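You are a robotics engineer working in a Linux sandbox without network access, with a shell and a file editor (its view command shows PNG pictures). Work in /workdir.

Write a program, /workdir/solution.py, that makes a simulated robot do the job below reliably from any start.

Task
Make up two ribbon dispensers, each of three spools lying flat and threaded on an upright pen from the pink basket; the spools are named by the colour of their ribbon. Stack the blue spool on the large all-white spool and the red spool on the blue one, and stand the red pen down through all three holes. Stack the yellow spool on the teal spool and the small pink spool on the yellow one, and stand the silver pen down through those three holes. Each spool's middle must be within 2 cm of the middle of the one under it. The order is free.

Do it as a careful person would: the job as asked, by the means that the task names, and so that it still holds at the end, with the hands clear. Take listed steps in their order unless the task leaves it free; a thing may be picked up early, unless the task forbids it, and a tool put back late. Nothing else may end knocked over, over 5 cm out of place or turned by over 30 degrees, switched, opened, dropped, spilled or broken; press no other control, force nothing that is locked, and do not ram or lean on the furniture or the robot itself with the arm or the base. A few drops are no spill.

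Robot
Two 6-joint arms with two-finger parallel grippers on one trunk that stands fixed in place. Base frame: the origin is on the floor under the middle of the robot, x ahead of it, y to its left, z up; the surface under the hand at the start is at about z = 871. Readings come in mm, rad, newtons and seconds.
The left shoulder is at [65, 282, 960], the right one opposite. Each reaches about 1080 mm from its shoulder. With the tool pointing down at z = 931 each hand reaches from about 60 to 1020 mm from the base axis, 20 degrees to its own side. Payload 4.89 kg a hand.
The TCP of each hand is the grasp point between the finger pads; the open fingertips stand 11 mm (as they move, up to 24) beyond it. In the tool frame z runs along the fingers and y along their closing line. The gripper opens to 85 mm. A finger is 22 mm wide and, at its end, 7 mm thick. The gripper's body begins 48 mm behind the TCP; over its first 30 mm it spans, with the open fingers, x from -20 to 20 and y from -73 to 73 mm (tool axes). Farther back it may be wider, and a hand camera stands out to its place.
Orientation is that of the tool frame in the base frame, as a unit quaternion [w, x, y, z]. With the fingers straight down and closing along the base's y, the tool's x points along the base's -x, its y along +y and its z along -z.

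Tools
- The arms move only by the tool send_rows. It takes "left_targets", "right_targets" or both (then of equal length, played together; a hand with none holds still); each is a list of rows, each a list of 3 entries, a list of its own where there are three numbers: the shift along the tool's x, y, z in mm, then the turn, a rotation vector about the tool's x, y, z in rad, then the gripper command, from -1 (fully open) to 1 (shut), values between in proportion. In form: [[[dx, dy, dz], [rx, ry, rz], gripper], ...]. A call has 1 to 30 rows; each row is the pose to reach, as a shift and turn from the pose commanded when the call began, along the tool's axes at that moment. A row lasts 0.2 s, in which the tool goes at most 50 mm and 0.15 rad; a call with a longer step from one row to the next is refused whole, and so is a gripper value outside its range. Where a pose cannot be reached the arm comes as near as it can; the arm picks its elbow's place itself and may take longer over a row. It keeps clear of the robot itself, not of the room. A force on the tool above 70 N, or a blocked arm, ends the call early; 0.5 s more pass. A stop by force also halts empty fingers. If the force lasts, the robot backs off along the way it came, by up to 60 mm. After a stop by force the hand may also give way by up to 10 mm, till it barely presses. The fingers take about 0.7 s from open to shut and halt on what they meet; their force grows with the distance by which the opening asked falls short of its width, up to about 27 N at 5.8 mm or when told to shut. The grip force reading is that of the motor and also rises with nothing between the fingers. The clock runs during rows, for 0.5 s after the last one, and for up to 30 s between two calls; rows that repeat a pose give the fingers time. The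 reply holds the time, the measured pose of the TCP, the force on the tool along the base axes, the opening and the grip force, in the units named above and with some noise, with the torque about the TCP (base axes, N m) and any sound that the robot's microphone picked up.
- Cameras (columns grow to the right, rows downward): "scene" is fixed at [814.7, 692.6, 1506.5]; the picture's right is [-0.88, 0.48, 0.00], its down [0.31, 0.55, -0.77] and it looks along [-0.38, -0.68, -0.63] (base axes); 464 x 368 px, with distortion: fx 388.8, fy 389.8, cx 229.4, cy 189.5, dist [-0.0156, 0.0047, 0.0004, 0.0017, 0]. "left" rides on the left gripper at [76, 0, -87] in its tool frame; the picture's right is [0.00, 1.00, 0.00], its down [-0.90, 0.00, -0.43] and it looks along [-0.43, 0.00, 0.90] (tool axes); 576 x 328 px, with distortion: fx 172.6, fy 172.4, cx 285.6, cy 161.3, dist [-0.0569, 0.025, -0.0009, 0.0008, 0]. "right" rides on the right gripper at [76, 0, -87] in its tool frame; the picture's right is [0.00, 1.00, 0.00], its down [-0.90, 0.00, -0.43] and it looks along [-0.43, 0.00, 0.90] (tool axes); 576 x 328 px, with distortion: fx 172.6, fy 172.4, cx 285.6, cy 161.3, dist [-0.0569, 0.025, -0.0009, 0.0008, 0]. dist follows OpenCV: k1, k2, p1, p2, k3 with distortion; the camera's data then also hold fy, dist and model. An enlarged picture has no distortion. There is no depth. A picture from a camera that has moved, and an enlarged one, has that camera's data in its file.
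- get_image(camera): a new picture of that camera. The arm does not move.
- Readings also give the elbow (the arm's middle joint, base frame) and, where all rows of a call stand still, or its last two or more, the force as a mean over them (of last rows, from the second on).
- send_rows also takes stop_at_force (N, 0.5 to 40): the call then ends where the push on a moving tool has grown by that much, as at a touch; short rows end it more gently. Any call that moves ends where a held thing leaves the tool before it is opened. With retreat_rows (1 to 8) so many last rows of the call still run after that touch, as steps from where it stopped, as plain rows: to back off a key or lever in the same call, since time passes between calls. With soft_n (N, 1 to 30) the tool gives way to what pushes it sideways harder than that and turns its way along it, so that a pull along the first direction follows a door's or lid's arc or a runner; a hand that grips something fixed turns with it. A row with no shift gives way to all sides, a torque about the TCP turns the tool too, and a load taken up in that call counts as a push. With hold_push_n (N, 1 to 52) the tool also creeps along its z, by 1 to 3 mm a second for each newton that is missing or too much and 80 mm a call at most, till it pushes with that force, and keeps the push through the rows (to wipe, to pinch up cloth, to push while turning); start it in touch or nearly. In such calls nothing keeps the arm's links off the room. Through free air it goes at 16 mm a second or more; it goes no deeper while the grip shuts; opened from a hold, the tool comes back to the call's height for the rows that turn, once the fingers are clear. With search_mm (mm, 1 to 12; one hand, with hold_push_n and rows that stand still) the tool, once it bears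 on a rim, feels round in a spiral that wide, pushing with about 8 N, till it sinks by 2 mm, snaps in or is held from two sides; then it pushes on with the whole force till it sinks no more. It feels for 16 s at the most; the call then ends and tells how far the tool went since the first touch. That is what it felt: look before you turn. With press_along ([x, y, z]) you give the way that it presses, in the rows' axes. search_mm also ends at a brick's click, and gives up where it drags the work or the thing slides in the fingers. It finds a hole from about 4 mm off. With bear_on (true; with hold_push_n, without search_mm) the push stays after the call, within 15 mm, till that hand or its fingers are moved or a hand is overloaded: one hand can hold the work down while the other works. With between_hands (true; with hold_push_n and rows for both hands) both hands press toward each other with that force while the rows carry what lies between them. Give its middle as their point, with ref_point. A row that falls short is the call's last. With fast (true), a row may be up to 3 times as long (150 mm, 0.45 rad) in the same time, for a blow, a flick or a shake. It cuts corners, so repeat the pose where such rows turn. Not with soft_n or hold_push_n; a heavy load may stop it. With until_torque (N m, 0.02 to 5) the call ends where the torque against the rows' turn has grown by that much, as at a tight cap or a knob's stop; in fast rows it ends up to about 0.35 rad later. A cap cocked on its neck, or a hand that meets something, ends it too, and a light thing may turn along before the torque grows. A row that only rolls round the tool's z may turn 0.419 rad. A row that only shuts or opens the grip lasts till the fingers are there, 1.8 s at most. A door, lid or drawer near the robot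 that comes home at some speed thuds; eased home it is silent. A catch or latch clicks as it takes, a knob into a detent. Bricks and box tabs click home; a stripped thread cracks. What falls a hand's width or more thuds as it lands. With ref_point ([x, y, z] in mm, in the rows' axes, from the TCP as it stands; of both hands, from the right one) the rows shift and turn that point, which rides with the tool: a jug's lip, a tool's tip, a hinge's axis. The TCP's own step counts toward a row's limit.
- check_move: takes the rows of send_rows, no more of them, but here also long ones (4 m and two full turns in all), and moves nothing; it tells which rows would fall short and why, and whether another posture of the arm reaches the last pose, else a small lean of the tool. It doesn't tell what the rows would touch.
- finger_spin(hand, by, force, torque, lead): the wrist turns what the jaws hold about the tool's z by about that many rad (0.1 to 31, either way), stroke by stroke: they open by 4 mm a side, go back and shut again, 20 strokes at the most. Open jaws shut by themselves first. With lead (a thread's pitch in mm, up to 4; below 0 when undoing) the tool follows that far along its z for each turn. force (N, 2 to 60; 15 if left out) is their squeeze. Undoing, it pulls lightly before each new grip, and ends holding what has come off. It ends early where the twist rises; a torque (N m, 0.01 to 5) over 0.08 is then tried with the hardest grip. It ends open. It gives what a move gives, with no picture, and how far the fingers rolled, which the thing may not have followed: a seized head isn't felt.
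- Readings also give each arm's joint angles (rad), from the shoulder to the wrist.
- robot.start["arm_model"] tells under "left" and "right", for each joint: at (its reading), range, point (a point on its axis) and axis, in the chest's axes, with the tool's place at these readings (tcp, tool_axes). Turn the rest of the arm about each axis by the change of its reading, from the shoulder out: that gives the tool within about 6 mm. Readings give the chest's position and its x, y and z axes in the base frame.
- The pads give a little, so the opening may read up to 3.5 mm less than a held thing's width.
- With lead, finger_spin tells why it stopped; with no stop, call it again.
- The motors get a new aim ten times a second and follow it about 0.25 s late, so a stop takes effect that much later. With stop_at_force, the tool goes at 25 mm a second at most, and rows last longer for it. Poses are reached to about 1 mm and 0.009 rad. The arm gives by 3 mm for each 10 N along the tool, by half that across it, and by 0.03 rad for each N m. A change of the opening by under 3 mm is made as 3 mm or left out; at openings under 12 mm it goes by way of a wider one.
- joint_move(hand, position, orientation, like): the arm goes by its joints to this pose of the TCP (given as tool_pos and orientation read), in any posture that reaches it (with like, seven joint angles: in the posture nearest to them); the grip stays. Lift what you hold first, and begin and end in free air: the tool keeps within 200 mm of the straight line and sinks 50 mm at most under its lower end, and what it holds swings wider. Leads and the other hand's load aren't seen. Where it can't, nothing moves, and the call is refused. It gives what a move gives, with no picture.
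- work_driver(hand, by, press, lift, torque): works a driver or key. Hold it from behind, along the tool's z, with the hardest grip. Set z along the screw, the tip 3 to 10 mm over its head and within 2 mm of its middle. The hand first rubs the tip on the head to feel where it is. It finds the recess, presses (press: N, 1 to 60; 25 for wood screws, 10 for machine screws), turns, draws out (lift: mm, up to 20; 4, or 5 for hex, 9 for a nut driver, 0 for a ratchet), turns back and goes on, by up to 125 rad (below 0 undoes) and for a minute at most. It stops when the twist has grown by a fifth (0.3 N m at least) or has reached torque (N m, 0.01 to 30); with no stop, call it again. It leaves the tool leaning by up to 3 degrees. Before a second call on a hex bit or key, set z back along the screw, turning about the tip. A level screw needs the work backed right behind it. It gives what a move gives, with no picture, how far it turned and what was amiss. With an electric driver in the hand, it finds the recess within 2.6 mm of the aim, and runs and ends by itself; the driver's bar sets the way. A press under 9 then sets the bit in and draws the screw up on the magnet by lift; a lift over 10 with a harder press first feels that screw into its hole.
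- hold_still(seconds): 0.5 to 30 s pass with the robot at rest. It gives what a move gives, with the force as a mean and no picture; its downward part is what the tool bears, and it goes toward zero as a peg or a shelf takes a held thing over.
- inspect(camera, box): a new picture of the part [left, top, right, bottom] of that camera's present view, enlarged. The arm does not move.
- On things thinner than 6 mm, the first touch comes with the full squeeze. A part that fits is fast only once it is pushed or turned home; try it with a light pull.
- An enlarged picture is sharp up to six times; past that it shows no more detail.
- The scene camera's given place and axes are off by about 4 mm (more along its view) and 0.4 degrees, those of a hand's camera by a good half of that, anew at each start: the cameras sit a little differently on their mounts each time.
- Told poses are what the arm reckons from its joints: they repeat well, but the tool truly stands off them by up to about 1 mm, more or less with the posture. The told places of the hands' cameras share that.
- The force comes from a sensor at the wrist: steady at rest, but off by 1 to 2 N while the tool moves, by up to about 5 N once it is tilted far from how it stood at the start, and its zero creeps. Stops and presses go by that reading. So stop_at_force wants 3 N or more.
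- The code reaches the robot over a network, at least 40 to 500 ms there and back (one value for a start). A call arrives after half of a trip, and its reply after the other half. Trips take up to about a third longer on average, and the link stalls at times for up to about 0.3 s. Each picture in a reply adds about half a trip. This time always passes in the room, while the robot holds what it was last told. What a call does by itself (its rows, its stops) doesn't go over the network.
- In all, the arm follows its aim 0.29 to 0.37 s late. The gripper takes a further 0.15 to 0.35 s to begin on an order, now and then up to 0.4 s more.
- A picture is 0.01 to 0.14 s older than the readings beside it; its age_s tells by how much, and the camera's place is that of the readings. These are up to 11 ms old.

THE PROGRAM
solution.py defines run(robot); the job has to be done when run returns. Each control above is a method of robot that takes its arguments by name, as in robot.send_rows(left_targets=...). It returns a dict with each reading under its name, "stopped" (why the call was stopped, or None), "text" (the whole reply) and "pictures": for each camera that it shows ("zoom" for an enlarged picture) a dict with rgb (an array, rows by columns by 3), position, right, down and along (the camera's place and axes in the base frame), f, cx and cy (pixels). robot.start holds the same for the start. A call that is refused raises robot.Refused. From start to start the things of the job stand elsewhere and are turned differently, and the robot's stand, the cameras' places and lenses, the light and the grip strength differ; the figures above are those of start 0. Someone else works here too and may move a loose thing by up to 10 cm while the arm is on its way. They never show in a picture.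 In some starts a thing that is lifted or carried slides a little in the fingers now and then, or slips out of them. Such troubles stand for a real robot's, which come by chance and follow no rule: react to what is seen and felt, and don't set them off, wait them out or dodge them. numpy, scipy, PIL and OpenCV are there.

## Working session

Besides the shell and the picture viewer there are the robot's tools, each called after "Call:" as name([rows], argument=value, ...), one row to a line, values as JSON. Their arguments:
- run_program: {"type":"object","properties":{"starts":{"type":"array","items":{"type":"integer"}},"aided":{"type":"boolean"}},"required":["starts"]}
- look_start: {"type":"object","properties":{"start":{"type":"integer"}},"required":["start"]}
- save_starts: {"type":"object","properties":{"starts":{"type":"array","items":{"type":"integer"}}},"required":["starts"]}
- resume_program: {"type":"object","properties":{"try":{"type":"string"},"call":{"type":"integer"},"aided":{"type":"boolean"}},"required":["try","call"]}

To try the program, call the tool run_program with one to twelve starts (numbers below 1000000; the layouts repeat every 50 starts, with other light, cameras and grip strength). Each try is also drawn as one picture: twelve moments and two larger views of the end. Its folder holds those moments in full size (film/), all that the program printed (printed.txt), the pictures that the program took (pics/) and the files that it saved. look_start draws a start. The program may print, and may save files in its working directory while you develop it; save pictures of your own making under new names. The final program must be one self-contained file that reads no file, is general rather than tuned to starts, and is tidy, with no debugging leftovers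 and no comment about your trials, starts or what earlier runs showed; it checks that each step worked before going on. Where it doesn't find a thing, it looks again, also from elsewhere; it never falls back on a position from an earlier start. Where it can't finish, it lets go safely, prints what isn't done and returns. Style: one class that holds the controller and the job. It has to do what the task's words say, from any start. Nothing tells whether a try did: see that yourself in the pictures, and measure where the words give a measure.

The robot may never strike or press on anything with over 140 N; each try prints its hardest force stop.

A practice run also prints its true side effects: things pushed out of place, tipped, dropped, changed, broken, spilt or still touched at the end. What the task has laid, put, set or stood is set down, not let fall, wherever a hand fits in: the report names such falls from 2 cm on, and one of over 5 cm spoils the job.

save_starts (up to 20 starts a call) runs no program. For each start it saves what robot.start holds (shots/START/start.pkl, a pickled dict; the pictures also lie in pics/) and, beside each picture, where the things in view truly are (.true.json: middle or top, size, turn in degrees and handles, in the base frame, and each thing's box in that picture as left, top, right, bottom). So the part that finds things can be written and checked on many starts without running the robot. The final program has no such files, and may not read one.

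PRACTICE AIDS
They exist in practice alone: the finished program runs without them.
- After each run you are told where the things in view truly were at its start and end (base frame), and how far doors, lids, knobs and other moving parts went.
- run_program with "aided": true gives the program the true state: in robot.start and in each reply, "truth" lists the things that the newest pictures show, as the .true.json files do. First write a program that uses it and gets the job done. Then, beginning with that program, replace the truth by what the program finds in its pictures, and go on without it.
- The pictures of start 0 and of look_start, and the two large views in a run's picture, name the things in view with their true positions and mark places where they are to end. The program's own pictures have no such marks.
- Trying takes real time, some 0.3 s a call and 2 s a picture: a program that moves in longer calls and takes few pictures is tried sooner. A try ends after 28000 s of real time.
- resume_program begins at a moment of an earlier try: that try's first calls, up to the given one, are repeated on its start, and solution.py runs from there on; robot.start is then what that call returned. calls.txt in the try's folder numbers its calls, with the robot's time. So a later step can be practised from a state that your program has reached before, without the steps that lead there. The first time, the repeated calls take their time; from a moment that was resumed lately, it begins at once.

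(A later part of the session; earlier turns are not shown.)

Call:
run_program(starts=[25,26,27,28,29,52,53,54,55,56,57,58], aided=true)

```text
start 25: the program ran to its end; ended at 698 s after 329 calls; force stops 0; side effects: none; picture: runs/012_start25/film.png
truly, at the start (base frame, mm): ribbon spool middle [810.0, 290.0, 881.0], turned -90.0 degrees; ribbon spool middle [680.0, 190.0, 896.0], turned -90.0 degrees; ribbon spool middle [576.0, 207.0, 878.0], turned 115.0 degrees; ribbon spool middle [706.0, 334.0, 881.0], turned 3.0 degrees; ribbon spool middle [850.0, 136.0, 893.0], turned 7.0 degrees; ribbon spool middle [587.0, 68.0, 883.0], turned 80.0 degrees; pen middle [731.0, -346.0, 952.0], turned -98.0 degrees; pen middle [732.0, -282.0, 947.0], turned -91.0 degrees; glue stick cap middle [622.0, -280.0, 967.0], turned -90.0 degrees; glue stick middle [622.0, -280.0, 915.0], turned -90.0 degrees; pattern packet middle [660.0, -492.0, 1111.0], turned -76.0 degrees; bag of foam balls middle [650.0, -513.0, 1162.0], turned -90.0 degrees; magazine middle [641.0, -517.0, 1105.0], turned -88.0 degrees; magazine middle [641.0, -519.0, 1099.0], turned -94.0 degrees; key middle [679.0, 52.0, 876.0], turned -50.0 degrees; lipstick case middle [628.0, -193.0, 882.0], turned -96.0 degrees
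truly, at the end (base frame, mm): ribbon spool middle [681.0, 190.0, 931.0], turned -89.0 degrees; ribbon spool middle [680.0, 190.0, 896.0], turned -90.0 degrees; ribbon spool middle [681.0, 189.0, 948.0], turned 115.0 degrees; ribbon spool middle [850.0, 136.0, 926.0], turned 3.0 degrees; ribbon spool middle [850.0, 136.0, 893.0], turned 7.0 degrees; ribbon spool middle [850.0, 136.0, 948.0], turned 80.0 degrees; pen middle [850.0, 136.0, 956.0], turned -80.0 degrees; pen middle [680.0, 190.0, 946.0], turned 10.0 degrees; glue stick cap middle [622.0, -280.0, 967.0], turned -90.0 degrees; bag of foam balls middle [650.0, -513.0, 1162.0], turned -90.0 degrees; pattern packet middle [660.0, -492.0, 1111.0], turned -76.0 degrees; magazine middle [641.0, -517.0, 1105.0], turned -88.0 degrees; magazine middle [641.0, -519.0, 1099.0], turned -94.0 degrees; magazine middle [641.0, -527.0, 1091.0], turned -94.0 degrees; book middle [637.0, -527.0, 1069.0], turned -90.0 degrees; magazine middle [645.0, -507.0, 1048.0], turned -94.0 degrees
#156 307.7 l [692.2, -103.6, 1121.5] F [-0.2, 0.5, -1.8] w 0.0 rows 23  HARNESS let go of red pen 
end calls 329 pics 92 sim 698 standing ['silver pen', 'red pen'] {'transfer': 4, 'locate': 0, 'lean_over': 2, 'sight_pen': 2, 'pick_up_pen': 6, 'lay_pen': 1}

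start 26: the program ran to its end; ended at 1919 s after 823 calls; force stops 0; side effects: foam ball bag tipped; foam ball bag was pushed out of place; picture: runs/012_start26/film.png
truly, at the start (base frame, mm): ribbon spool middle [878.0, 367.0, 881.0], turned 94.0 degrees; ribbon spool middle [730.0, 240.0, 896.0], turned -90.0 degrees; ribbon spool middle [619.0, 315.0, 878.0], turned -8.0 degrees; ribbon spool middle [769.0, 346.0, 881.0], turned -87.0 degrees; ribbon spool middle [866.0, 197.0, 893.0], turned -63.0 degrees; ribbon spool middle [590.0, 158.0, 883.0], turned -70.0 degrees; pen middle [781.0, -296.0, 952.0], turned -98.0 degrees; pen middle [782.0, -232.0, 947.0], turned -91.0 degrees; glue stick cap middle [672.0, -230.0, 967.0], turned -90.0 degrees; glue stick middle [672.0, -230.0, 915.0], turned -90.0 degrees; pattern packet middle [710.0, -442.0, 1111.0], turned -76.0 degrees; bag of foam balls middle [700.0, -463.0, 1162.0], turned -90.0 degrees; magazine middle [691.0, -467.0, 1105.0], turned -88.0 degrees; magazine middle [691.0, -469.0, 1099.0], turned -94.0 degrees; magazine middle [695.0, -457.0, 1048.0], turned -94.0 degrees; lipstick case middle [678.0, -143.0, 882.0], turned -96.0 degrees
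truly, at the end (base frame, mm): ribbon spool middle [731.0, 240.0, 931.0], turned 96.0 degrees; ribbon spool middle [730.0, 240.0, 896.0], turned -90.0 degrees; ribbon spool middle [731.0, 242.0, 948.0], turned -9.0 degrees; ribbon spool middle [866.0, 198.0, 926.0], turned -86.0 degrees; ribbon spool middle [866.0, 197.0, 893.0], turned -63.0 degrees; ribbon spool middle [864.0, 197.0, 948.0], turned -70.0 degrees; pen middle [847.0, -26.0, 875.0], turned -40.0 degrees; pen middle [606.0, 237.0, 875.0], turned 170.0 degrees; magazine middle [691.0, -470.0, 1105.0], turned -88.0 degrees; magazine middle [691.0, -470.0, 1099.0], turned -94.0 degrees; pattern packet middle [716.0, -438.0, 1111.0], turned -70.0 degrees; magazine middle [691.0, -478.0, 1091.0], turned -94.0 degrees; book middle [687.0, -478.0, 1069.0], turned -90.0 degrees; glue stick cap middle [672.0, -230.0, 967.0], turned -90.0 degrees; magazine middle [696.0, -458.0, 1048.0], turned -94.0 degrees; magazine middle [699.0, -460.0, 1042.0], turned -88.0 degrees
#122 242.8 l [803.9, -12.1, 1142.0] F [-1.5, -0.6, 0.5] w 0.0 rows 22  HARNESS let go of silver pen 
Trouble: the left hand was held up on its way
#201 424.8 l [743.4, -214.7, 1113.8] F [-1.3, 0.2, -0.7] w 0.0 rows 8  HARNESS let go of red pen 
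#260 555.5 r [682.2, -191.7, 916.6] F [0.3, 0.0, 1.5] w 26.1 rows 2 5 stopped in row 2 (right hand): the force on the tool changed by as much as was asked; the commanded pose now l ['the right forearm
Trouble: the left hand was held up on its way
Trouble: the left hand was held up on its way
Not done: the dispenser of the teal, yellow, pink spools and the silver pen.
Not done: the dispenser of the white, blue, red spools and the red pen.
end calls 823 pics 270 sim 1919 standing [] {'transfer': 4, 'locate': 1, 'lean_over': 2, 'sight_pen': 0, 'pick_up_pen': 26, 'lay_pen': 17}

start 27: the program ran to its end; ended at 527 s after 254 calls; force stops 0; side effects: basket pen was dropped, not set down; picture: runs/012_start27/film.png
truly, at the start (base frame, mm): ribbon spool middle [860.0, 340.0, 881.0], turned -90.0 degrees; ribbon spool middle [730.0, 240.0, 896.0], turned -90.0 degrees; ribbon spool middle [627.0, 280.0, 878.0], turned 83.0 degrees; ribbon spool middle [754.0, 373.0, 881.0], turned 147.0 degrees; ribbon spool middle [915.0, 196.0, 893.0], turned -10.0 degrees; ribbon spool middle [634.0, 92.0, 883.0], turned -83.0 degrees; pen middle [781.0, -296.0, 952.0], turned -98.0 degrees; pen middle [782.0, -232.0, 947.0], turned -91.0 degrees; glue stick cap middle [672.0, -230.0, 967.0], turned -90.0 degrees; pattern packet middle [710.0, -442.0, 1111.0], turned -76.0 degrees; bag of foam balls middle [700.0, -463.0, 1162.0], turned -90.0 degrees; magazine middle [691.0, -467.0, 1105.0], turned -88.0 degrees; glue stick middle [672.0, -230.0, 915.0], turned -90.0 degrees; magazine middle [691.0, -469.0, 1099.0], turned -94.0 degrees; magazine middle [695.0, -457.0, 1048.0], turned -94.0 degrees; magazine middle [691.0, -477.0, 1091.0], turned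 -94.0 degrees
truly, at the end (base frame, mm): ribbon spool middle [731.0, 239.0, 931.0], turned -89.0 degrees; ribbon spool middle [730.0, 240.0, 896.0], turned -90.0 degrees; ribbon spool middle [731.0, 239.0, 948.0], turned 83.0 degrees; ribbon spool middle [915.0, 196.0, 926.0], turned 147.0 degrees; ribbon spool middle [915.0, 196.0, 893.0], turned -10.0 degrees; ribbon spool middle [915.0, 196.0, 948.0], turned -83.0 degrees; pen middle [882.0, 59.0, 877.0], turned 165.0 degrees; pen middle [682.0, 199.0, 875.0], turned -147.0 degrees; clasp box middle [786.0, -30.0, 928.0], turned -75.0 degrees; key middle [729.0, 102.0, 876.0], turned -50.0 degrees; wired bead ring middle [769.0, 151.0, 877.0], turned -70.0 degrees; key middle [711.0, 52.0, 876.0], turned -70.0 degrees; key middle [823.0, 108.0, 876.0], turned 10.0 degrees; pin box middle [785.0, -28.0, 908.0], turned -40.0 degrees; wired bead ring middle [676.0, 15.0, 877.0], turned -90.0 degrees; key middle [862.0, 83.0, 876.0], turned -20.0 degrees
#113 218.6 l [850.3, 41.3, 1140.7] F [-0.7, 0.9, -2.6] w 0.0 rows 23  HARNESS let go of silver pen 
Trouble: the left hand was held up on its way
#213 449.4 l [732.2, 117.5, 1117.9] F [-0.4, 0.0, -1.0] w 0.0 rows 23  HARNESS let go of red pen 
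#236 505.7 l [729.6, 124.2, 1112.7] F [0.1, 0.3, 0.6] w 25.9 rows 1   ['heard: thud, thud']
Trouble: the left hand was held up on its way
Trouble: the left hand was held up on its way
Trouble: the left hand was held up on its way
Trouble: the left hand was held up on its way
Trouble: the left hand was held up on its way
Not done: the dispenser of the teal, yellow, pink spools and the silver pen.
Not done: the dispenser of the white, blue, red spools and the red pen.
end calls 254 pics 73 sim 527 standing [] {'transfer': 4, 'locate': 0, 'lean_over': 2, 'sight_pen': 0, 'pick_up_pen': 4, 'lay_pen': 1}

start 28: the program ran to its end; ended at 601 s after 278 calls; force stops 0; side effects: none; picture: runs/012_start28/film.png
truly, at the start (base frame, mm): ribbon spool middle [760.0, 240.0, 881.0], turned -90.0 degrees; ribbon spool middle [644.0, 155.0, 896.0], turned 63.0 degrees; ribbon spool middle [520.0, 230.0, 878.0], turned -90.0 degrees; ribbon spool middle [629.0, 279.0, 881.0], turned -179.0 degrees; ribbon spool middle [759.0, 82.0, 893.0], turned -95.0 degrees; ribbon spool middle [505.0, 110.0, 883.0], turned -90.0 degrees; pen middle [681.0, -396.0, 952.0], turned -98.0 degrees; pen middle [682.0, -332.0, 947.0], turned -91.0 degrees; glue stick cap middle [572.0, -330.0, 967.0], turned -90.0 degrees; glue stick middle [572.0, -330.0, 915.0], turned -90.0 degrees; pattern packet middle [610.0, -542.0, 1111.0], turned -76.0 degrees; bag of foam balls middle [600.0, -563.0, 1162.0], turned -90.0 degrees; lipstick case middle [578.0, -243.0, 882.0], turned -96.0 degrees; button jar lid middle [788.0, -335.0, 1050.0], turned -90.0 degrees; wristwatch middle [548.0, -189.0, 877.0], turned -82.0 degrees; magazine middle [591.0, -567.0, 1105.0],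 turned -88.0 degrees
truly, at the end (base frame, mm): ribbon spool middle [644.0, 155.0, 931.0], turned -89.0 degrees; ribbon spool middle [644.0, 155.0, 896.0], turned 63.0 degrees; ribbon spool middle [647.0, 155.0, 948.0], turned -91.0 degrees; ribbon spool middle [760.0, 81.0, 926.0], turned -178.0 degrees; ribbon spool middle [759.0, 82.0, 893.0], turned -94.0 degrees; ribbon spool middle [761.0, 81.0, 948.0], turned -86.0 degrees; pen middle [760.0, 82.0, 956.0], turned -142.0 degrees; pen middle [647.0, 155.0, 946.0], turned -109.0 degrees; glue stick cap middle [572.0, -330.0, 967.0], turned -90.0 degrees; bag of foam balls middle [600.0, -563.0, 1162.0], turned -90.0 degrees; pattern packet middle [610.0, -542.0, 1111.0], turned -76.0 degrees; glue stick middle [572.0, -330.0, 915.0], turned -90.0 degrees; magazine middle [591.0, -567.0, 1105.0], turned -88.0 degrees; magazine middle [591.0, -569.0, 1099.0], turned -94.0 degrees; magazine middle [591.0, -577.0, 1091.0], turned -94.0 degrees; magazine middle [595.0, -557.0, 1048.0], turned -94.0 degrees
#119 229.0 l [640.6, -303.0, 1085.1] F [0.9, -0.1, -0.7] w 0.0 rows 9  HARNESS let go of silver pen 
#180 371.1 l [643.3, 156.9, 1116.7] F [0.8, 0.4, -0.3] w 0.0 rows 24  HARNESS let go of red pen 
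end calls 278 pics 83 sim 601 standing ['silver pen', 'red pen'] {'transfer': 5, 'locate': 1, 'lean_over': 2, 'sight_pen': 2, 'pick_up_pen': 2, 'lay_pen': 1}

start 29: the program ran to its end; ended at 1527 s after 576 calls; force stops 0; side effects: none; picture: runs/012_start29/film.png
truly, at the start (base frame, mm): ribbon spool middle [786.0, 320.0, 881.0], turned -79.0 degrees; ribbon spool middle [709.0, 202.0, 896.0], turned 11.0 degrees; ribbon spool middle [564.0, 305.0, 878.0], turned -166.0 degrees; ribbon spool middle [690.0, 300.0, 881.0], turned -90.0 degrees; ribbon spool middle [820.0, 160.0, 893.0], turned -90.0 degrees; ribbon spool middle [592.0, 105.0, 883.0], turned -123.0 degrees; pen middle [731.0, -346.0, 952.0], turned -98.0 degrees; pen middle [732.0, -282.0, 947.0], turned -91.0 degrees; glue stick cap middle [622.0, -280.0, 967.0], turned -90.0 degrees; wristwatch middle [598.0, -139.0, 877.0], turned -82.0 degrees; glue stick middle [622.0, -280.0, 915.0], turned -90.0 degrees; lipstick case middle [628.0, -193.0, 882.0], turned -96.0 degrees; clasp box middle [737.0, -80.0, 928.0], turned -75.0 degrees; wired bead ring middle [626.0, -35.0, 877.0], turned -90.0 degrees; pin box middle [735.0, -78.0, 908.0], turned -40.0 degrees; card tin middle [719.0, -78.0, 884.0], turned -128.0 degrees
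truly, at the end (base frame, mm): ribbon spool middle [710.0, 202.0, 931.0], turned -78.0 degrees; ribbon spool middle [709.0, 202.0, 896.0], turned 10.0 degrees; ribbon spool middle [710.0, 202.0, 948.0], turned -165.0 degrees; ribbon spool middle [821.0, 161.0, 926.0], turned -89.0 degrees; ribbon spool middle [820.0, 160.0, 893.0], turned -90.0 degrees; ribbon spool middle [820.0, 160.0, 948.0], turned -122.0 degrees; pen middle [819.0, 160.0, 956.0], turned -20.0 degrees; pen middle [709.0, 202.0, 946.0], turned 70.0 degrees; glue stick cap middle [622.0, -280.0, 967.0], turned -90.0 degrees; bag of foam balls middle [650.0, -513.0, 1162.0], turned -90.0 degrees; pattern packet middle [660.0, -492.0, 1111.0], turned -76.0 degrees; magazine middle [641.0, -517.0, 1105.0], turned -88.0 degrees; magazine middle [641.0, -519.0, 1099.0], turned -94.0 degrees; magazine middle [641.0, -527.0, 1091.0], turned -94.0 degrees; book middle [637.0, -527.0, 1069.0], turned -90.0 degrees; magazine middle [646.0, -507.0, 1048.0], turned -94.0 degrees
#123 280.1 l [783.2, 46.7, 1139.4] F [0.5, -0.6, 0.4] w 0.0 rows 23  HARNESS let go of silver pen 
#168 409.2 r [734.3, 93.7, 1164.0] F [0.4, -1.2, 1.8] w 26.5 rows 1   ['heard: thud, thud']
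#285 732.2 l [703.0, 107.5, 1117.6] F [0.6, -0.6, 0.9] w 0.0 rows 24  HARNESS let go of red pen 
#334 859.0 l [659.8, 102.8, 1117.0] F [0.3, -0.4, 0.3] w 26.0 rows 1   ['heard: thud']
end calls 576 pics 174 sim 1527 standing ['red pen', 'silver pen'] {'transfer': 6, 'locate': 0, 'lean_over': 2, 'sight_pen': 2, 'pick_up_pen': 17, 'lay_pen': 4}

start 52: the program ran to its end; ended at 1977 s after 1011 calls; force stops 0; side effects: button jar was pushed out of place; picture: runs/012_start52/film.png
truly, at the start (base frame, mm): ribbon spool middle [760.0, 240.0, 881.0], turned -90.0 degrees; ribbon spool middle [630.0, 140.0, 896.0], turned -90.0 degrees; ribbon spool middle [515.0, 258.0, 878.0], turned -54.0 degrees; ribbon spool middle [625.0, 276.0, 881.0], turned 155.0 degrees; ribbon spool middle [770.0, 110.0, 893.0], turned -90.0 degrees; ribbon spool middle [554.0, 106.0, 883.0], turned 5.0 degrees; pen middle [681.0, -396.0, 952.0], turned -98.0 degrees; pen middle [682.0, -332.0, 947.0], turned -91.0 degrees; glue stick cap middle [572.0, -330.0, 967.0], turned -90.0 degrees; glue stick middle [572.0, -330.0, 915.0], turned -90.0 degrees; lipstick case middle [578.0, -243.0, 882.0], turned -96.0 degrees; wristwatch middle [548.0, -189.0, 877.0], turned -82.0 degrees; pattern packet middle [610.0, -542.0, 1111.0], turned -76.0 degrees; button jar lid middle [788.0, -335.0, 1050.0], turned -90.0 degrees; bag of foam balls middle [600.0, -563.0, 1162.0], turned -90.0 degrees; clasp box middle [686.0, -130.0, 928.0], turned -75.0 degrees
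truly, at the end (base frame, mm): ribbon spool middle [631.0, 141.0, 931.0], turned -92.0 degrees; ribbon spool middle [630.0, 140.0, 896.0], turned -90.0 degrees; ribbon spool middle [630.0, 142.0, 948.0], turned -53.0 degrees; ribbon spool middle [769.0, 111.0, 926.0], turned 155.0 degrees; ribbon spool middle [770.0, 110.0, 893.0], turned -90.0 degrees; ribbon spool middle [770.0, 110.0, 948.0], turned 3.0 degrees; pen middle [575.0, 267.0, 875.0], turned 99.0 degrees; pen middle [630.0, 142.0, 946.0], turned -82.0 degrees; glue stick cap middle [572.0, -330.0, 967.0], turned -90.0 degrees; glue stick middle [572.0, -330.0, 915.0], turned -90.0 degrees; magazine middle [596.0, -581.0, 1105.0], turned -85.0 degrees; magazine middle [595.0, -583.0, 1098.0], turned -91.0 degrees; pattern packet middle [622.0, -574.0, 1110.0], turned -72.0 degrees; magazine middle [593.0, -585.0, 1091.0], turned -93.0 degrees; magazine middle [596.0, -563.0, 1048.0], turned -94.0 degrees; book middle [588.0, -583.0, 1069.0], turned -89.0 degrees
#113 212.3 l [733.8, -2.8, 1140.7] F [-0.6, -0.5, -2.9] w 0.0 rows 23  HARNESS let go of silver pen 
#350 717.5 l [651.4, -325.2, 1125.3] F [-0.7, -0.6, -1.0] w 0.0 rows 8  HARNESS let go of red pen 
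Not done: the dispenser of the teal, yellow, pink spools and the silver pen.
end calls 1011 pics 393 sim 1977 standing ['red pen'] {'transfer': 4, 'locate': 0, 'lean_over': 10, 'sight_pen': 1, 'pick_up_pen': 22, 'lay_pen': 2}

start 53: the program ran to its end; ended at 518 s after 227 calls; force stops 0; side effects: none; picture: runs/012_start53/film.png
truly, at the start (base frame, mm): ribbon spool middle [860.0, 268.0, 881.0], turned 88.0 degrees; ribbon spool middle [730.0, 190.0, 896.0], turned -90.0 degrees; ribbon spool middle [615.0, 295.0, 878.0], turned 93.0 degrees; ribbon spool middle [748.0, 304.0, 881.0], turned 39.0 degrees; ribbon spool middle [877.0, 142.0, 893.0], turned -3.0 degrees; ribbon spool middle [609.0, 124.0, 883.0], turned 131.0 degrees; pen middle [781.0, -346.0, 952.0], turned -98.0 degrees; pen middle [782.0, -282.0, 947.0], turned -91.0 degrees; glue stick cap middle [672.0, -280.0, 967.0], turned -90.0 degrees; glue stick middle [672.0, -280.0, 915.0], turned -90.0 degrees; lipstick case middle [678.0, -193.0, 882.0], turned -96.0 degrees; wristwatch middle [648.0, -139.0, 877.0], turned -82.0 degrees; pink pen basket middle [745.0, -290.0, 900.0], turned -92.0 degrees; pattern packet middle [710.0, -492.0, 1111.0], turned -76.0 degrees; bag of foam balls middle [700.0, -513.0, 1162.0], turned -90.0 degrees; clasp box middle [786.0, -80.0, 928.0], turned -75.0 degrees
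truly, at the end (base frame, mm): ribbon spool middle [730.0, 191.0, 931.0], turned 86.0 degrees; ribbon spool middle [730.0, 190.0, 896.0], turned -90.0 degrees; ribbon spool middle [729.0, 191.0, 948.0], turned 95.0 degrees; ribbon spool middle [878.0, 142.0, 926.0], turned 34.0 degrees; ribbon spool middle [877.0, 142.0, 893.0], turned -3.0 degrees; ribbon spool middle [878.0, 142.0, 948.0], turned 132.0 degrees; pen middle [875.0, -15.0, 877.0], turned 177.0 degrees; pen middle [729.0, 188.0, 946.0], turned 129.0 degrees; glue stick cap middle [672.0, -280.0, 967.0], turned -90.0 degrees; bag of foam balls middle [700.0, -513.0, 1162.0], turned -90.0 degrees; pattern packet middle [710.0, -492.0, 1111.0], turned -76.0 degrees; magazine middle [691.0, -517.0, 1105.0], turned -88.0 degrees; magazine middle [691.0, -519.0, 1099.0], turned -94.0 degrees; magazine middle [691.0, -527.0, 1091.0], turned -94.0 degrees; book middle [687.0, -527.0, 1069.0], turned -90.0 degrees; magazine middle [695.0, -507.0, 1048.0], turned -94.0 degrees
#113 237.2 l [815.3, -41.2, 1142.4] F [-1.2, -1.8, -3.6] w 0.0 rows 22  HARNESS let go of silver pen 
Trouble: the silver pen lies out of reach
#159 347.0 l [732.3, -26.2, 1117.4] F [-0.7, -1.4, -3.0] w 0.0 rows 23  HARNESS let go of red pen 
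Trouble: the silver pen lies out of reach
Trouble: the silver pen lies out of reach
Not done: the dispenser of the teal, yellow, pink spools and the silver pen.
end calls 227 pics 69 sim 518 standing ['red pen'] {'transfer': 4, 'locate': 0, 'lean_over': 2, 'sight_pen': 1, 'pick_up_pen': 4, 'lay_pen': 0}

start 54: the program ran to its end; ended at 774 s after 355 calls; force stops 0; side effects: none; picture: runs/012_start54/film.png
truly, at the start (base frame, mm): ribbon spool middle [740.0, 351.0, 881.0], turned 121.0 degrees; ribbon spool middle [630.0, 240.0, 896.0], turned -90.0 degrees; ribbon spool middle [513.0, 314.0, 878.0], turned -98.0 degrees; ribbon spool middle [608.0, 371.0, 881.0], turned 0.0 degrees; ribbon spool middle [785.0, 196.0, 893.0], turned 158.0 degrees; ribbon spool middle [516.0, 101.0, 883.0], turned -161.0 degrees; pen middle [681.0, -296.0, 952.0], turned -98.0 degrees; pen middle [682.0, -232.0, 947.0], turned -91.0 degrees; glue stick cap middle [572.0, -230.0, 967.0], turned -90.0 degrees; glue stick middle [572.0, -230.0, 915.0], turned -90.0 degrees; pattern packet middle [610.0, -442.0, 1111.0], turned -76.0 degrees; bag of foam balls middle [600.0, -463.0, 1162.0], turned -90.0 degrees; button jar lid middle [788.0, -235.0, 1050.0], turned -90.0 degrees; lipstick case middle [578.0, -143.0, 882.0], turned -96.0 degrees; magazine middle [591.0, -467.0, 1105.0], turned -88.0 degrees; magazine middle [591.0, -469.0, 1099.0], turned -94.0 degrees
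truly, at the end (base frame, mm): ribbon spool middle [630.0, 240.0, 931.0], turned 128.0 degrees; ribbon spool middle [630.0, 240.0, 896.0], turned -90.0 degrees; ribbon spool middle [631.0, 241.0, 948.0], turned -98.0 degrees; ribbon spool middle [785.0, 196.0, 926.0], turned -7.0 degrees; ribbon spool middle [785.0, 196.0, 893.0], turned 158.0 degrees; ribbon spool middle [787.0, 196.0, 948.0], turned -160.0 degrees; pen middle [846.0, 203.0, 875.0], turned -40.0 degrees; pen middle [592.0, 178.0, 875.0], turned -140.0 degrees; bag of foam balls middle [600.0, -463.0, 1162.0], turned -90.0 degrees; pattern packet middle [610.0, -442.0, 1111.0], turned -76.0 degrees; magazine middle [591.0, -467.0, 1105.0], turned -88.0 degrees; magazine middle [591.0, -469.0, 1099.0], turned -94.0 degrees; magazine middle [591.0, -477.0, 1091.0], turned -94.0 degrees; book middle [587.0, -477.0, 1069.0], turned -90.0 degrees; magazine middle [595.0, -457.0, 1048.0], turned -94.0 degrees; glue stick cap middle [572.0, -230.0, 967.0], turned -90.0 degrees
#113 231.7 l [771.7, 175.4, 1140.6] F [0.7, -1.8, 1.2] w 0.0 rows 22  HARNESS let go of silver pen 
Trouble: the left hand was held up on its way
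#178 383.3 l [627.9, 193.1, 1116.7] F [0.7, -1.5, 0.9] w 0.0 rows 23  HARNESS let go of red pen 
Trouble: the red pen lies out of reach
Trouble: the left hand was held up on its way
Trouble: the red pen lies out of reach
Trouble: the left hand was held up on its way
Trouble: the red pen lies out of reach
Not done: the dispenser of the teal, yellow, pink spools and the silver pen.
Not done: the dispenser of the white, blue, red spools and the red pen.
end calls 355 pics 129 sim 774 standing [] {'transfer': 4, 'locate': 0, 'lean_over': 2, 'sight_pen': 0, 'pick_up_pen': 7, 'lay_pen': 0}

start 55: the program ran to its end; ended at 2652 s after 1255 calls; force stops 0; side effects: none; picture: runs/012_start55/film.png
truly, at the start (base frame, mm): ribbon spool middle [845.0, 285.0, 881.0], turned -92.0 degrees; ribbon spool middle [730.0, 190.0, 896.0], turned -90.0 degrees; ribbon spool middle [615.0, 208.0, 878.0], turned 165.0 degrees; ribbon spool middle [737.0, 286.0, 881.0], turned -137.0 degrees; ribbon spool middle [870.0, 160.0, 893.0], turned -90.0 degrees; ribbon spool middle [653.0, 107.0, 883.0], turned -158.0 degrees; pen middle [781.0, -346.0, 952.0], turned -98.0 degrees; pen middle [782.0, -282.0, 947.0], turned -91.0 degrees; glue stick cap middle [672.0, -280.0, 967.0], turned -90.0 degrees; bag of foam balls middle [700.0, -513.0, 1162.0], turned -90.0 degrees; pattern packet middle [710.0, -492.0, 1111.0], turned -76.0 degrees; glue stick middle [672.0, -280.0, 915.0], turned -90.0 degrees; magazine middle [691.0, -517.0, 1105.0], turned -88.0 degrees; magazine middle [691.0, -519.0, 1099.0], turned -94.0 degrees; magazine middle [691.0, -527.0, 1091.0], turned -94.0 degrees; magazine middle [695.0, -507.0, 1048.0], turned -94.0 degrees
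truly, at the end (base frame, mm): ribbon spool middle [730.0, 190.0, 931.0], turned -92.0 degrees; ribbon spool middle [730.0, 190.0, 896.0], turned -90.0 degrees; ribbon spool middle [731.0, 190.0, 948.0], turned 166.0 degrees; ribbon spool middle [870.0, 159.0, 926.0], turned -136.0 degrees; ribbon spool middle [870.0, 160.0, 893.0], turned -90.0 degrees; ribbon spool middle [872.0, 159.0, 948.0], turned -158.0 degrees; pen middle [828.0, 131.0, 875.0], turned -154.0 degrees; pen middle [730.0, 190.0, 946.0], turned 130.0 degrees; glue stick cap middle [672.0, -282.0, 967.0], turned -89.0 degrees; bag of foam balls middle [711.0, -509.0, 1162.0], turned -85.0 degrees; pattern packet middle [711.0, -492.0, 1111.0], turned -75.0 degrees; magazine middle [691.0, -518.0, 1105.0], turned -88.0 degrees; magazine middle [691.0, -520.0, 1099.0], turned -94.0 degrees; magazine middle [691.0, -528.0, 1091.0], turned -94.0 degrees; book middle [687.0, -527.0, 1069.0], turned -90.0 degrees; magazine middle [695.0, -507.0, 1048.0], turned -94.0 degrees
#113 222.7 l [865.2, 161.6, 1140.2] F [-1.5, 0.3, 0.6] w 0.0 rows 22  HARNESS let go of silver pen 
#439 915.4 l [744.8, -267.6, 1116.7] F [-0.7, 0.5, 1.3] w 0.0 rows 8  HARNESS let go of red pen 
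Not done: the dispenser of the teal, yellow, pink spools and the silver pen.
end calls 1255 pics 516 sim 2652 standing ['red pen'] {'transfer': 4, 'locate': 0, 'lean_over': 2, 'sight_pen': 1, 'pick_up_pen': 24, 'lay_pen': 1}

start 56: the program ran to its end; ended at 1633 s after 824 calls; force stops 0; side effects: foam ball bag tipped; foam ball bag was pushed out of place; foam ball bag was dropped, not set down; picture: runs/012_start56/film.png
truly, at the start (base frame, mm): ribbon spool middle [864.0, 360.0, 881.0], turned -30.0 degrees; ribbon spool middle [730.0, 240.0, 896.0], turned -90.0 degrees; ribbon spool middle [616.0, 359.0, 878.0], turned -52.0 degrees; ribbon spool middle [741.0, 339.0, 881.0], turned -16.0 degrees; ribbon spool middle [870.0, 210.0, 893.0], turned -90.0 degrees; ribbon spool middle [625.0, 190.0, 883.0], turned -103.0 degrees; pen middle [781.0, -296.0, 952.0], turned -98.0 degrees; pen middle [782.0, -232.0, 947.0], turned -91.0 degrees; glue stick cap middle [672.0, -230.0, 967.0], turned -90.0 degrees; glue stick middle [672.0, -230.0, 915.0], turned -90.0 degrees; pattern packet middle [710.0, -442.0, 1111.0], turned -76.0 degrees; bag of foam balls middle [700.0, -463.0, 1162.0], turned -90.0 degrees; magazine middle [691.0, -467.0, 1105.0], turned -88.0 degrees; magazine middle [691.0, -469.0, 1099.0], turned -94.0 degrees; magazine middle [691.0, -477.0, 1091.0], turned -94.0 degrees; lipstick case middle [678.0, -143.0, 882.0], turned -96.0 degrees
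truly, at the end (base frame, mm): ribbon spool middle [731.0, 239.0, 931.0], turned -30.0 degrees; ribbon spool middle [730.0, 240.0, 896.0], turned -90.0 degrees; ribbon spool middle [731.0, 239.0, 948.0], turned -50.0 degrees; ribbon spool middle [871.0, 211.0, 926.0], turned -15.0 degrees; ribbon spool middle [870.0, 210.0, 893.0], turned -90.0 degrees; ribbon spool middle [870.0, 211.0, 948.0], turned -95.0 degrees; pen middle [878.0, 105.0, 877.0], turned -31.0 degrees; pen middle [731.0, 238.0, 946.0], turned 36.0 degrees; magazine middle [690.0, -479.0, 1105.0], turned -90.0 degrees; magazine middle [692.0, -474.0, 1099.0], turned -94.0 degrees; magazine middle [692.0, -481.0, 1091.0], turned -94.0 degrees; glue stick cap middle [672.0, -230.0, 967.0], turned -90.0 degrees; pattern packet middle [716.0, -467.0, 1111.0], turned -78.0 degrees; book middle [688.0, -480.0, 1069.0], turned -90.0 degrees; magazine middle [696.0, -460.0, 1048.0], turned -94.0 degrees; magazine middle [699.0, -462.0, 1042.0], turned -88.0 degrees
#121 219.5 l [827.2, 75.7, 1139.9] F [-1.6, 0.7, -1.5] w 0.0 rows 23  HARNESS let go of silver pen 
Trouble: the silver pen lies out of reach
#167 319.6 l [739.1, 19.1, 1120.8] F [-0.7, 0.4, -1.0] w 0.0 rows 23  HARNESS let go of red pen 
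#621 1252.8 r [723.7, -327.3, 1091.2] F [-0.6, 1.6, 2.6] w 26.0 rows 1   ['heard: thud']
Not done: the dispenser of the teal, yellow, pink spools and the silver pen.
end calls 824 pics 324 sim 1633 standing ['red pen'] {'transfer': 5, 'locate': 1, 'lean_over': 2, 'sight_pen': 1, 'pick_up_pen': 20, 'lay_pen': 1}

start 57: the program ran to its end; ended at 575 s after 250 calls; force stops 0; side effects: none; picture: runs/012_start57/film.png
truly, at the start (base frame, mm): ribbon spool middle [810.0, 304.0, 881.0], turned -1.0 degrees; ribbon spool middle [680.0, 240.0, 896.0], turned -90.0 degrees; ribbon spool middle [575.0, 307.0, 878.0], turned 7.0 degrees; ribbon spool middle [688.0, 379.0, 881.0], turned 171.0 degrees; ribbon spool middle [846.0, 187.0, 893.0], turned -178.0 degrees; ribbon spool middle [563.0, 172.0, 883.0], turned 73.0 degrees; pen middle [731.0, -296.0, 952.0], turned -98.0 degrees; pen middle [732.0, -232.0, 947.0], turned -91.0 degrees; glue stick cap middle [622.0, -230.0, 967.0], turned -90.0 degrees; glue stick middle [622.0, -230.0, 915.0], turned -90.0 degrees; lipstick case middle [628.0, -143.0, 882.0], turned -96.0 degrees; wristwatch middle [598.0, -89.0, 877.0], turned -82.0 degrees; pink pen basket middle [695.0, -240.0, 900.0], turned -92.0 degrees; pattern packet middle [660.0, -442.0, 1111.0], turned -76.0 degrees; clasp box middle [737.0, -30.0, 928.0], turned -75.0 degrees; button jar lid middle [838.0, -235.0, 1050.0], turned -90.0 degrees
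truly, at the end (base frame, mm): ribbon spool middle [681.0, 239.0, 931.0], turned -1.0 degrees; ribbon spool middle [680.0, 240.0, 896.0], turned -90.0 degrees; ribbon spool middle [681.0, 240.0, 948.0], turned 7.0 degrees; ribbon spool middle [847.0, 187.0, 926.0], turned 170.0 degrees; ribbon spool middle [846.0, 187.0, 893.0], turned -178.0 degrees; ribbon spool middle [847.0, 187.0, 948.0], turned 73.0 degrees; pen middle [847.0, 186.0, 956.0], turned -80.0 degrees; pen middle [680.0, 240.0, 946.0], turned 70.0 degrees; bag of foam balls middle [650.0, -463.0, 1162.0], turned -90.0 degrees; pattern packet middle [660.0, -442.0, 1111.0], turned -76.0 degrees; magazine middle [641.0, -467.0, 1105.0], turned -88.0 degrees; magazine middle [641.0, -469.0, 1099.0], turned -94.0 degrees; magazine middle [641.0, -477.0, 1091.0], turned -94.0 degrees; book middle [637.0, -477.0, 1069.0], turned -90.0 degrees; glue stick cap middle [622.0, -230.0, 967.0], turned -90.0 degrees; magazine middle [646.0, -457.0, 1048.0], turned -94.0 degrees
#111 234.6 l [693.2, -203.6, 1086.1] F [-0.4, -2.1, 0.5] w 0.0 rows 9  HARNESS let go of silver pen 
#173 388.6 l [675.0, 241.2, 1114.6] F [0.0, -1.8, 0.6] w 0.0 rows 23  HARNESS let go of red pen 
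end calls 250 pics 70 sim 575 standing ['silver pen', 'red pen'] {'transfer': 4, 'locate': 0, 'lean_over': 2, 'sight_pen': 2, 'pick_up_pen': 2, 'lay_pen': 1}

start 58: the program ran to its end; ended at 1451 s after 693 calls; force stops 0; side effects: none; picture: runs/012_start58/film.png
truly, at the start (base frame, mm): ribbon spool middle [814.0, 228.0, 881.0], turned 168.0 degrees; ribbon spool middle [680.0, 140.0, 896.0], turned -90.0 degrees; ribbon spool middle [567.0, 257.0, 878.0], turned -63.0 degrees; ribbon spool middle [675.0, 276.0, 881.0], turned -97.0 degrees; ribbon spool middle [820.0, 110.0, 893.0], turned -90.0 degrees; ribbon spool middle [570.0, 71.0, 883.0], turned -170.0 degrees; pen middle [731.0, -396.0, 952.0], turned -98.0 degrees; pen middle [732.0, -332.0, 947.0], turned -91.0 degrees; glue stick cap middle [622.0, -330.0, 967.0], turned -90.0 degrees; glue stick middle [622.0, -330.0, 915.0], turned -90.0 degrees; pattern packet middle [660.0, -542.0, 1111.0], turned -76.0 degrees; bag of foam balls middle [650.0, -563.0, 1162.0], turned -90.0 degrees; lipstick case middle [628.0, -243.0, 882.0], turned -96.0 degrees; wristwatch middle [598.0, -189.0, 877.0], turned -82.0 degrees; magazine middle [641.0, -567.0, 1105.0], turned -88.0 degrees; key middle [679.0, 2.0, 876.0], turned -50.0 degrees
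truly, at the end (base frame, mm): ribbon spool middle [680.0, 139.0, 931.0], turned 169.0 degrees; ribbon spool middle [680.0, 140.0, 896.0], turned -90.0 degrees; ribbon spool middle [681.0, 140.0, 948.0], turned -63.0 degrees; ribbon spool middle [820.0, 110.0, 926.0], turned -91.0 degrees; ribbon spool middle [820.0, 110.0, 893.0], turned -90.0 degrees; ribbon spool middle [820.0, 110.0, 948.0], turned -170.0 degrees; pen middle [820.0, 110.0, 956.0], turned -70.0 degrees; pen middle [681.0, 140.0, 946.0], turned 9.0 degrees; glue stick cap middle [622.0, -330.0, 967.0], turned -90.0 degrees; bag of foam balls middle [650.0, -563.0, 1162.0], turned -90.0 degrees; pattern packet middle [660.0, -543.0, 1111.0], turned -76.0 degrees; glue stick middle [622.0, -330.0, 915.0], turned -90.0 degrees; magazine middle [641.0, -568.0, 1105.0], turned -88.0 degrees; magazine middle [641.0, -569.0, 1099.0], turned -94.0 degrees; magazine middle [641.0, -577.0, 1091.0], turned -94.0 degrees; magazine middle [645.0, -557.0, 1048.0], turned -94.0 degrees
#113 206.9 l [766.0, -71.9, 1141.1] F [-0.9, -0.1, 0.8] w 0.0 rows 23  HARNESS let go of silver pen 
#137 265.6 r [749.6, -18.0, 1117.0] F [1.0, -0.2, -0.1] w 26.4 rows 1   ['heard: thud']
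#342 714.0 l [681.5, -4.7, 1117.2] F [0.0, 0.5, 0.7] w 0.0 rows 23  HARNESS let go of red pen 
#581 1209.9 l [633.1, 14.0, 1036.3] F [-0.5, -0.6, -0.3] w 0.0 rows 13  stopped in row 8 (left hand): the held thing left the tool; the commanded pose is now the measured one ['heard: thud']
end calls 693 pics 251 sim 1451 standing ['red pen', 'silver pen'] {'transfer': 4, 'locate': 0, 'lean_over': 2, 'sight_pen': 2, 'pick_up_pen': 14, 'lay_pen': 2}
```

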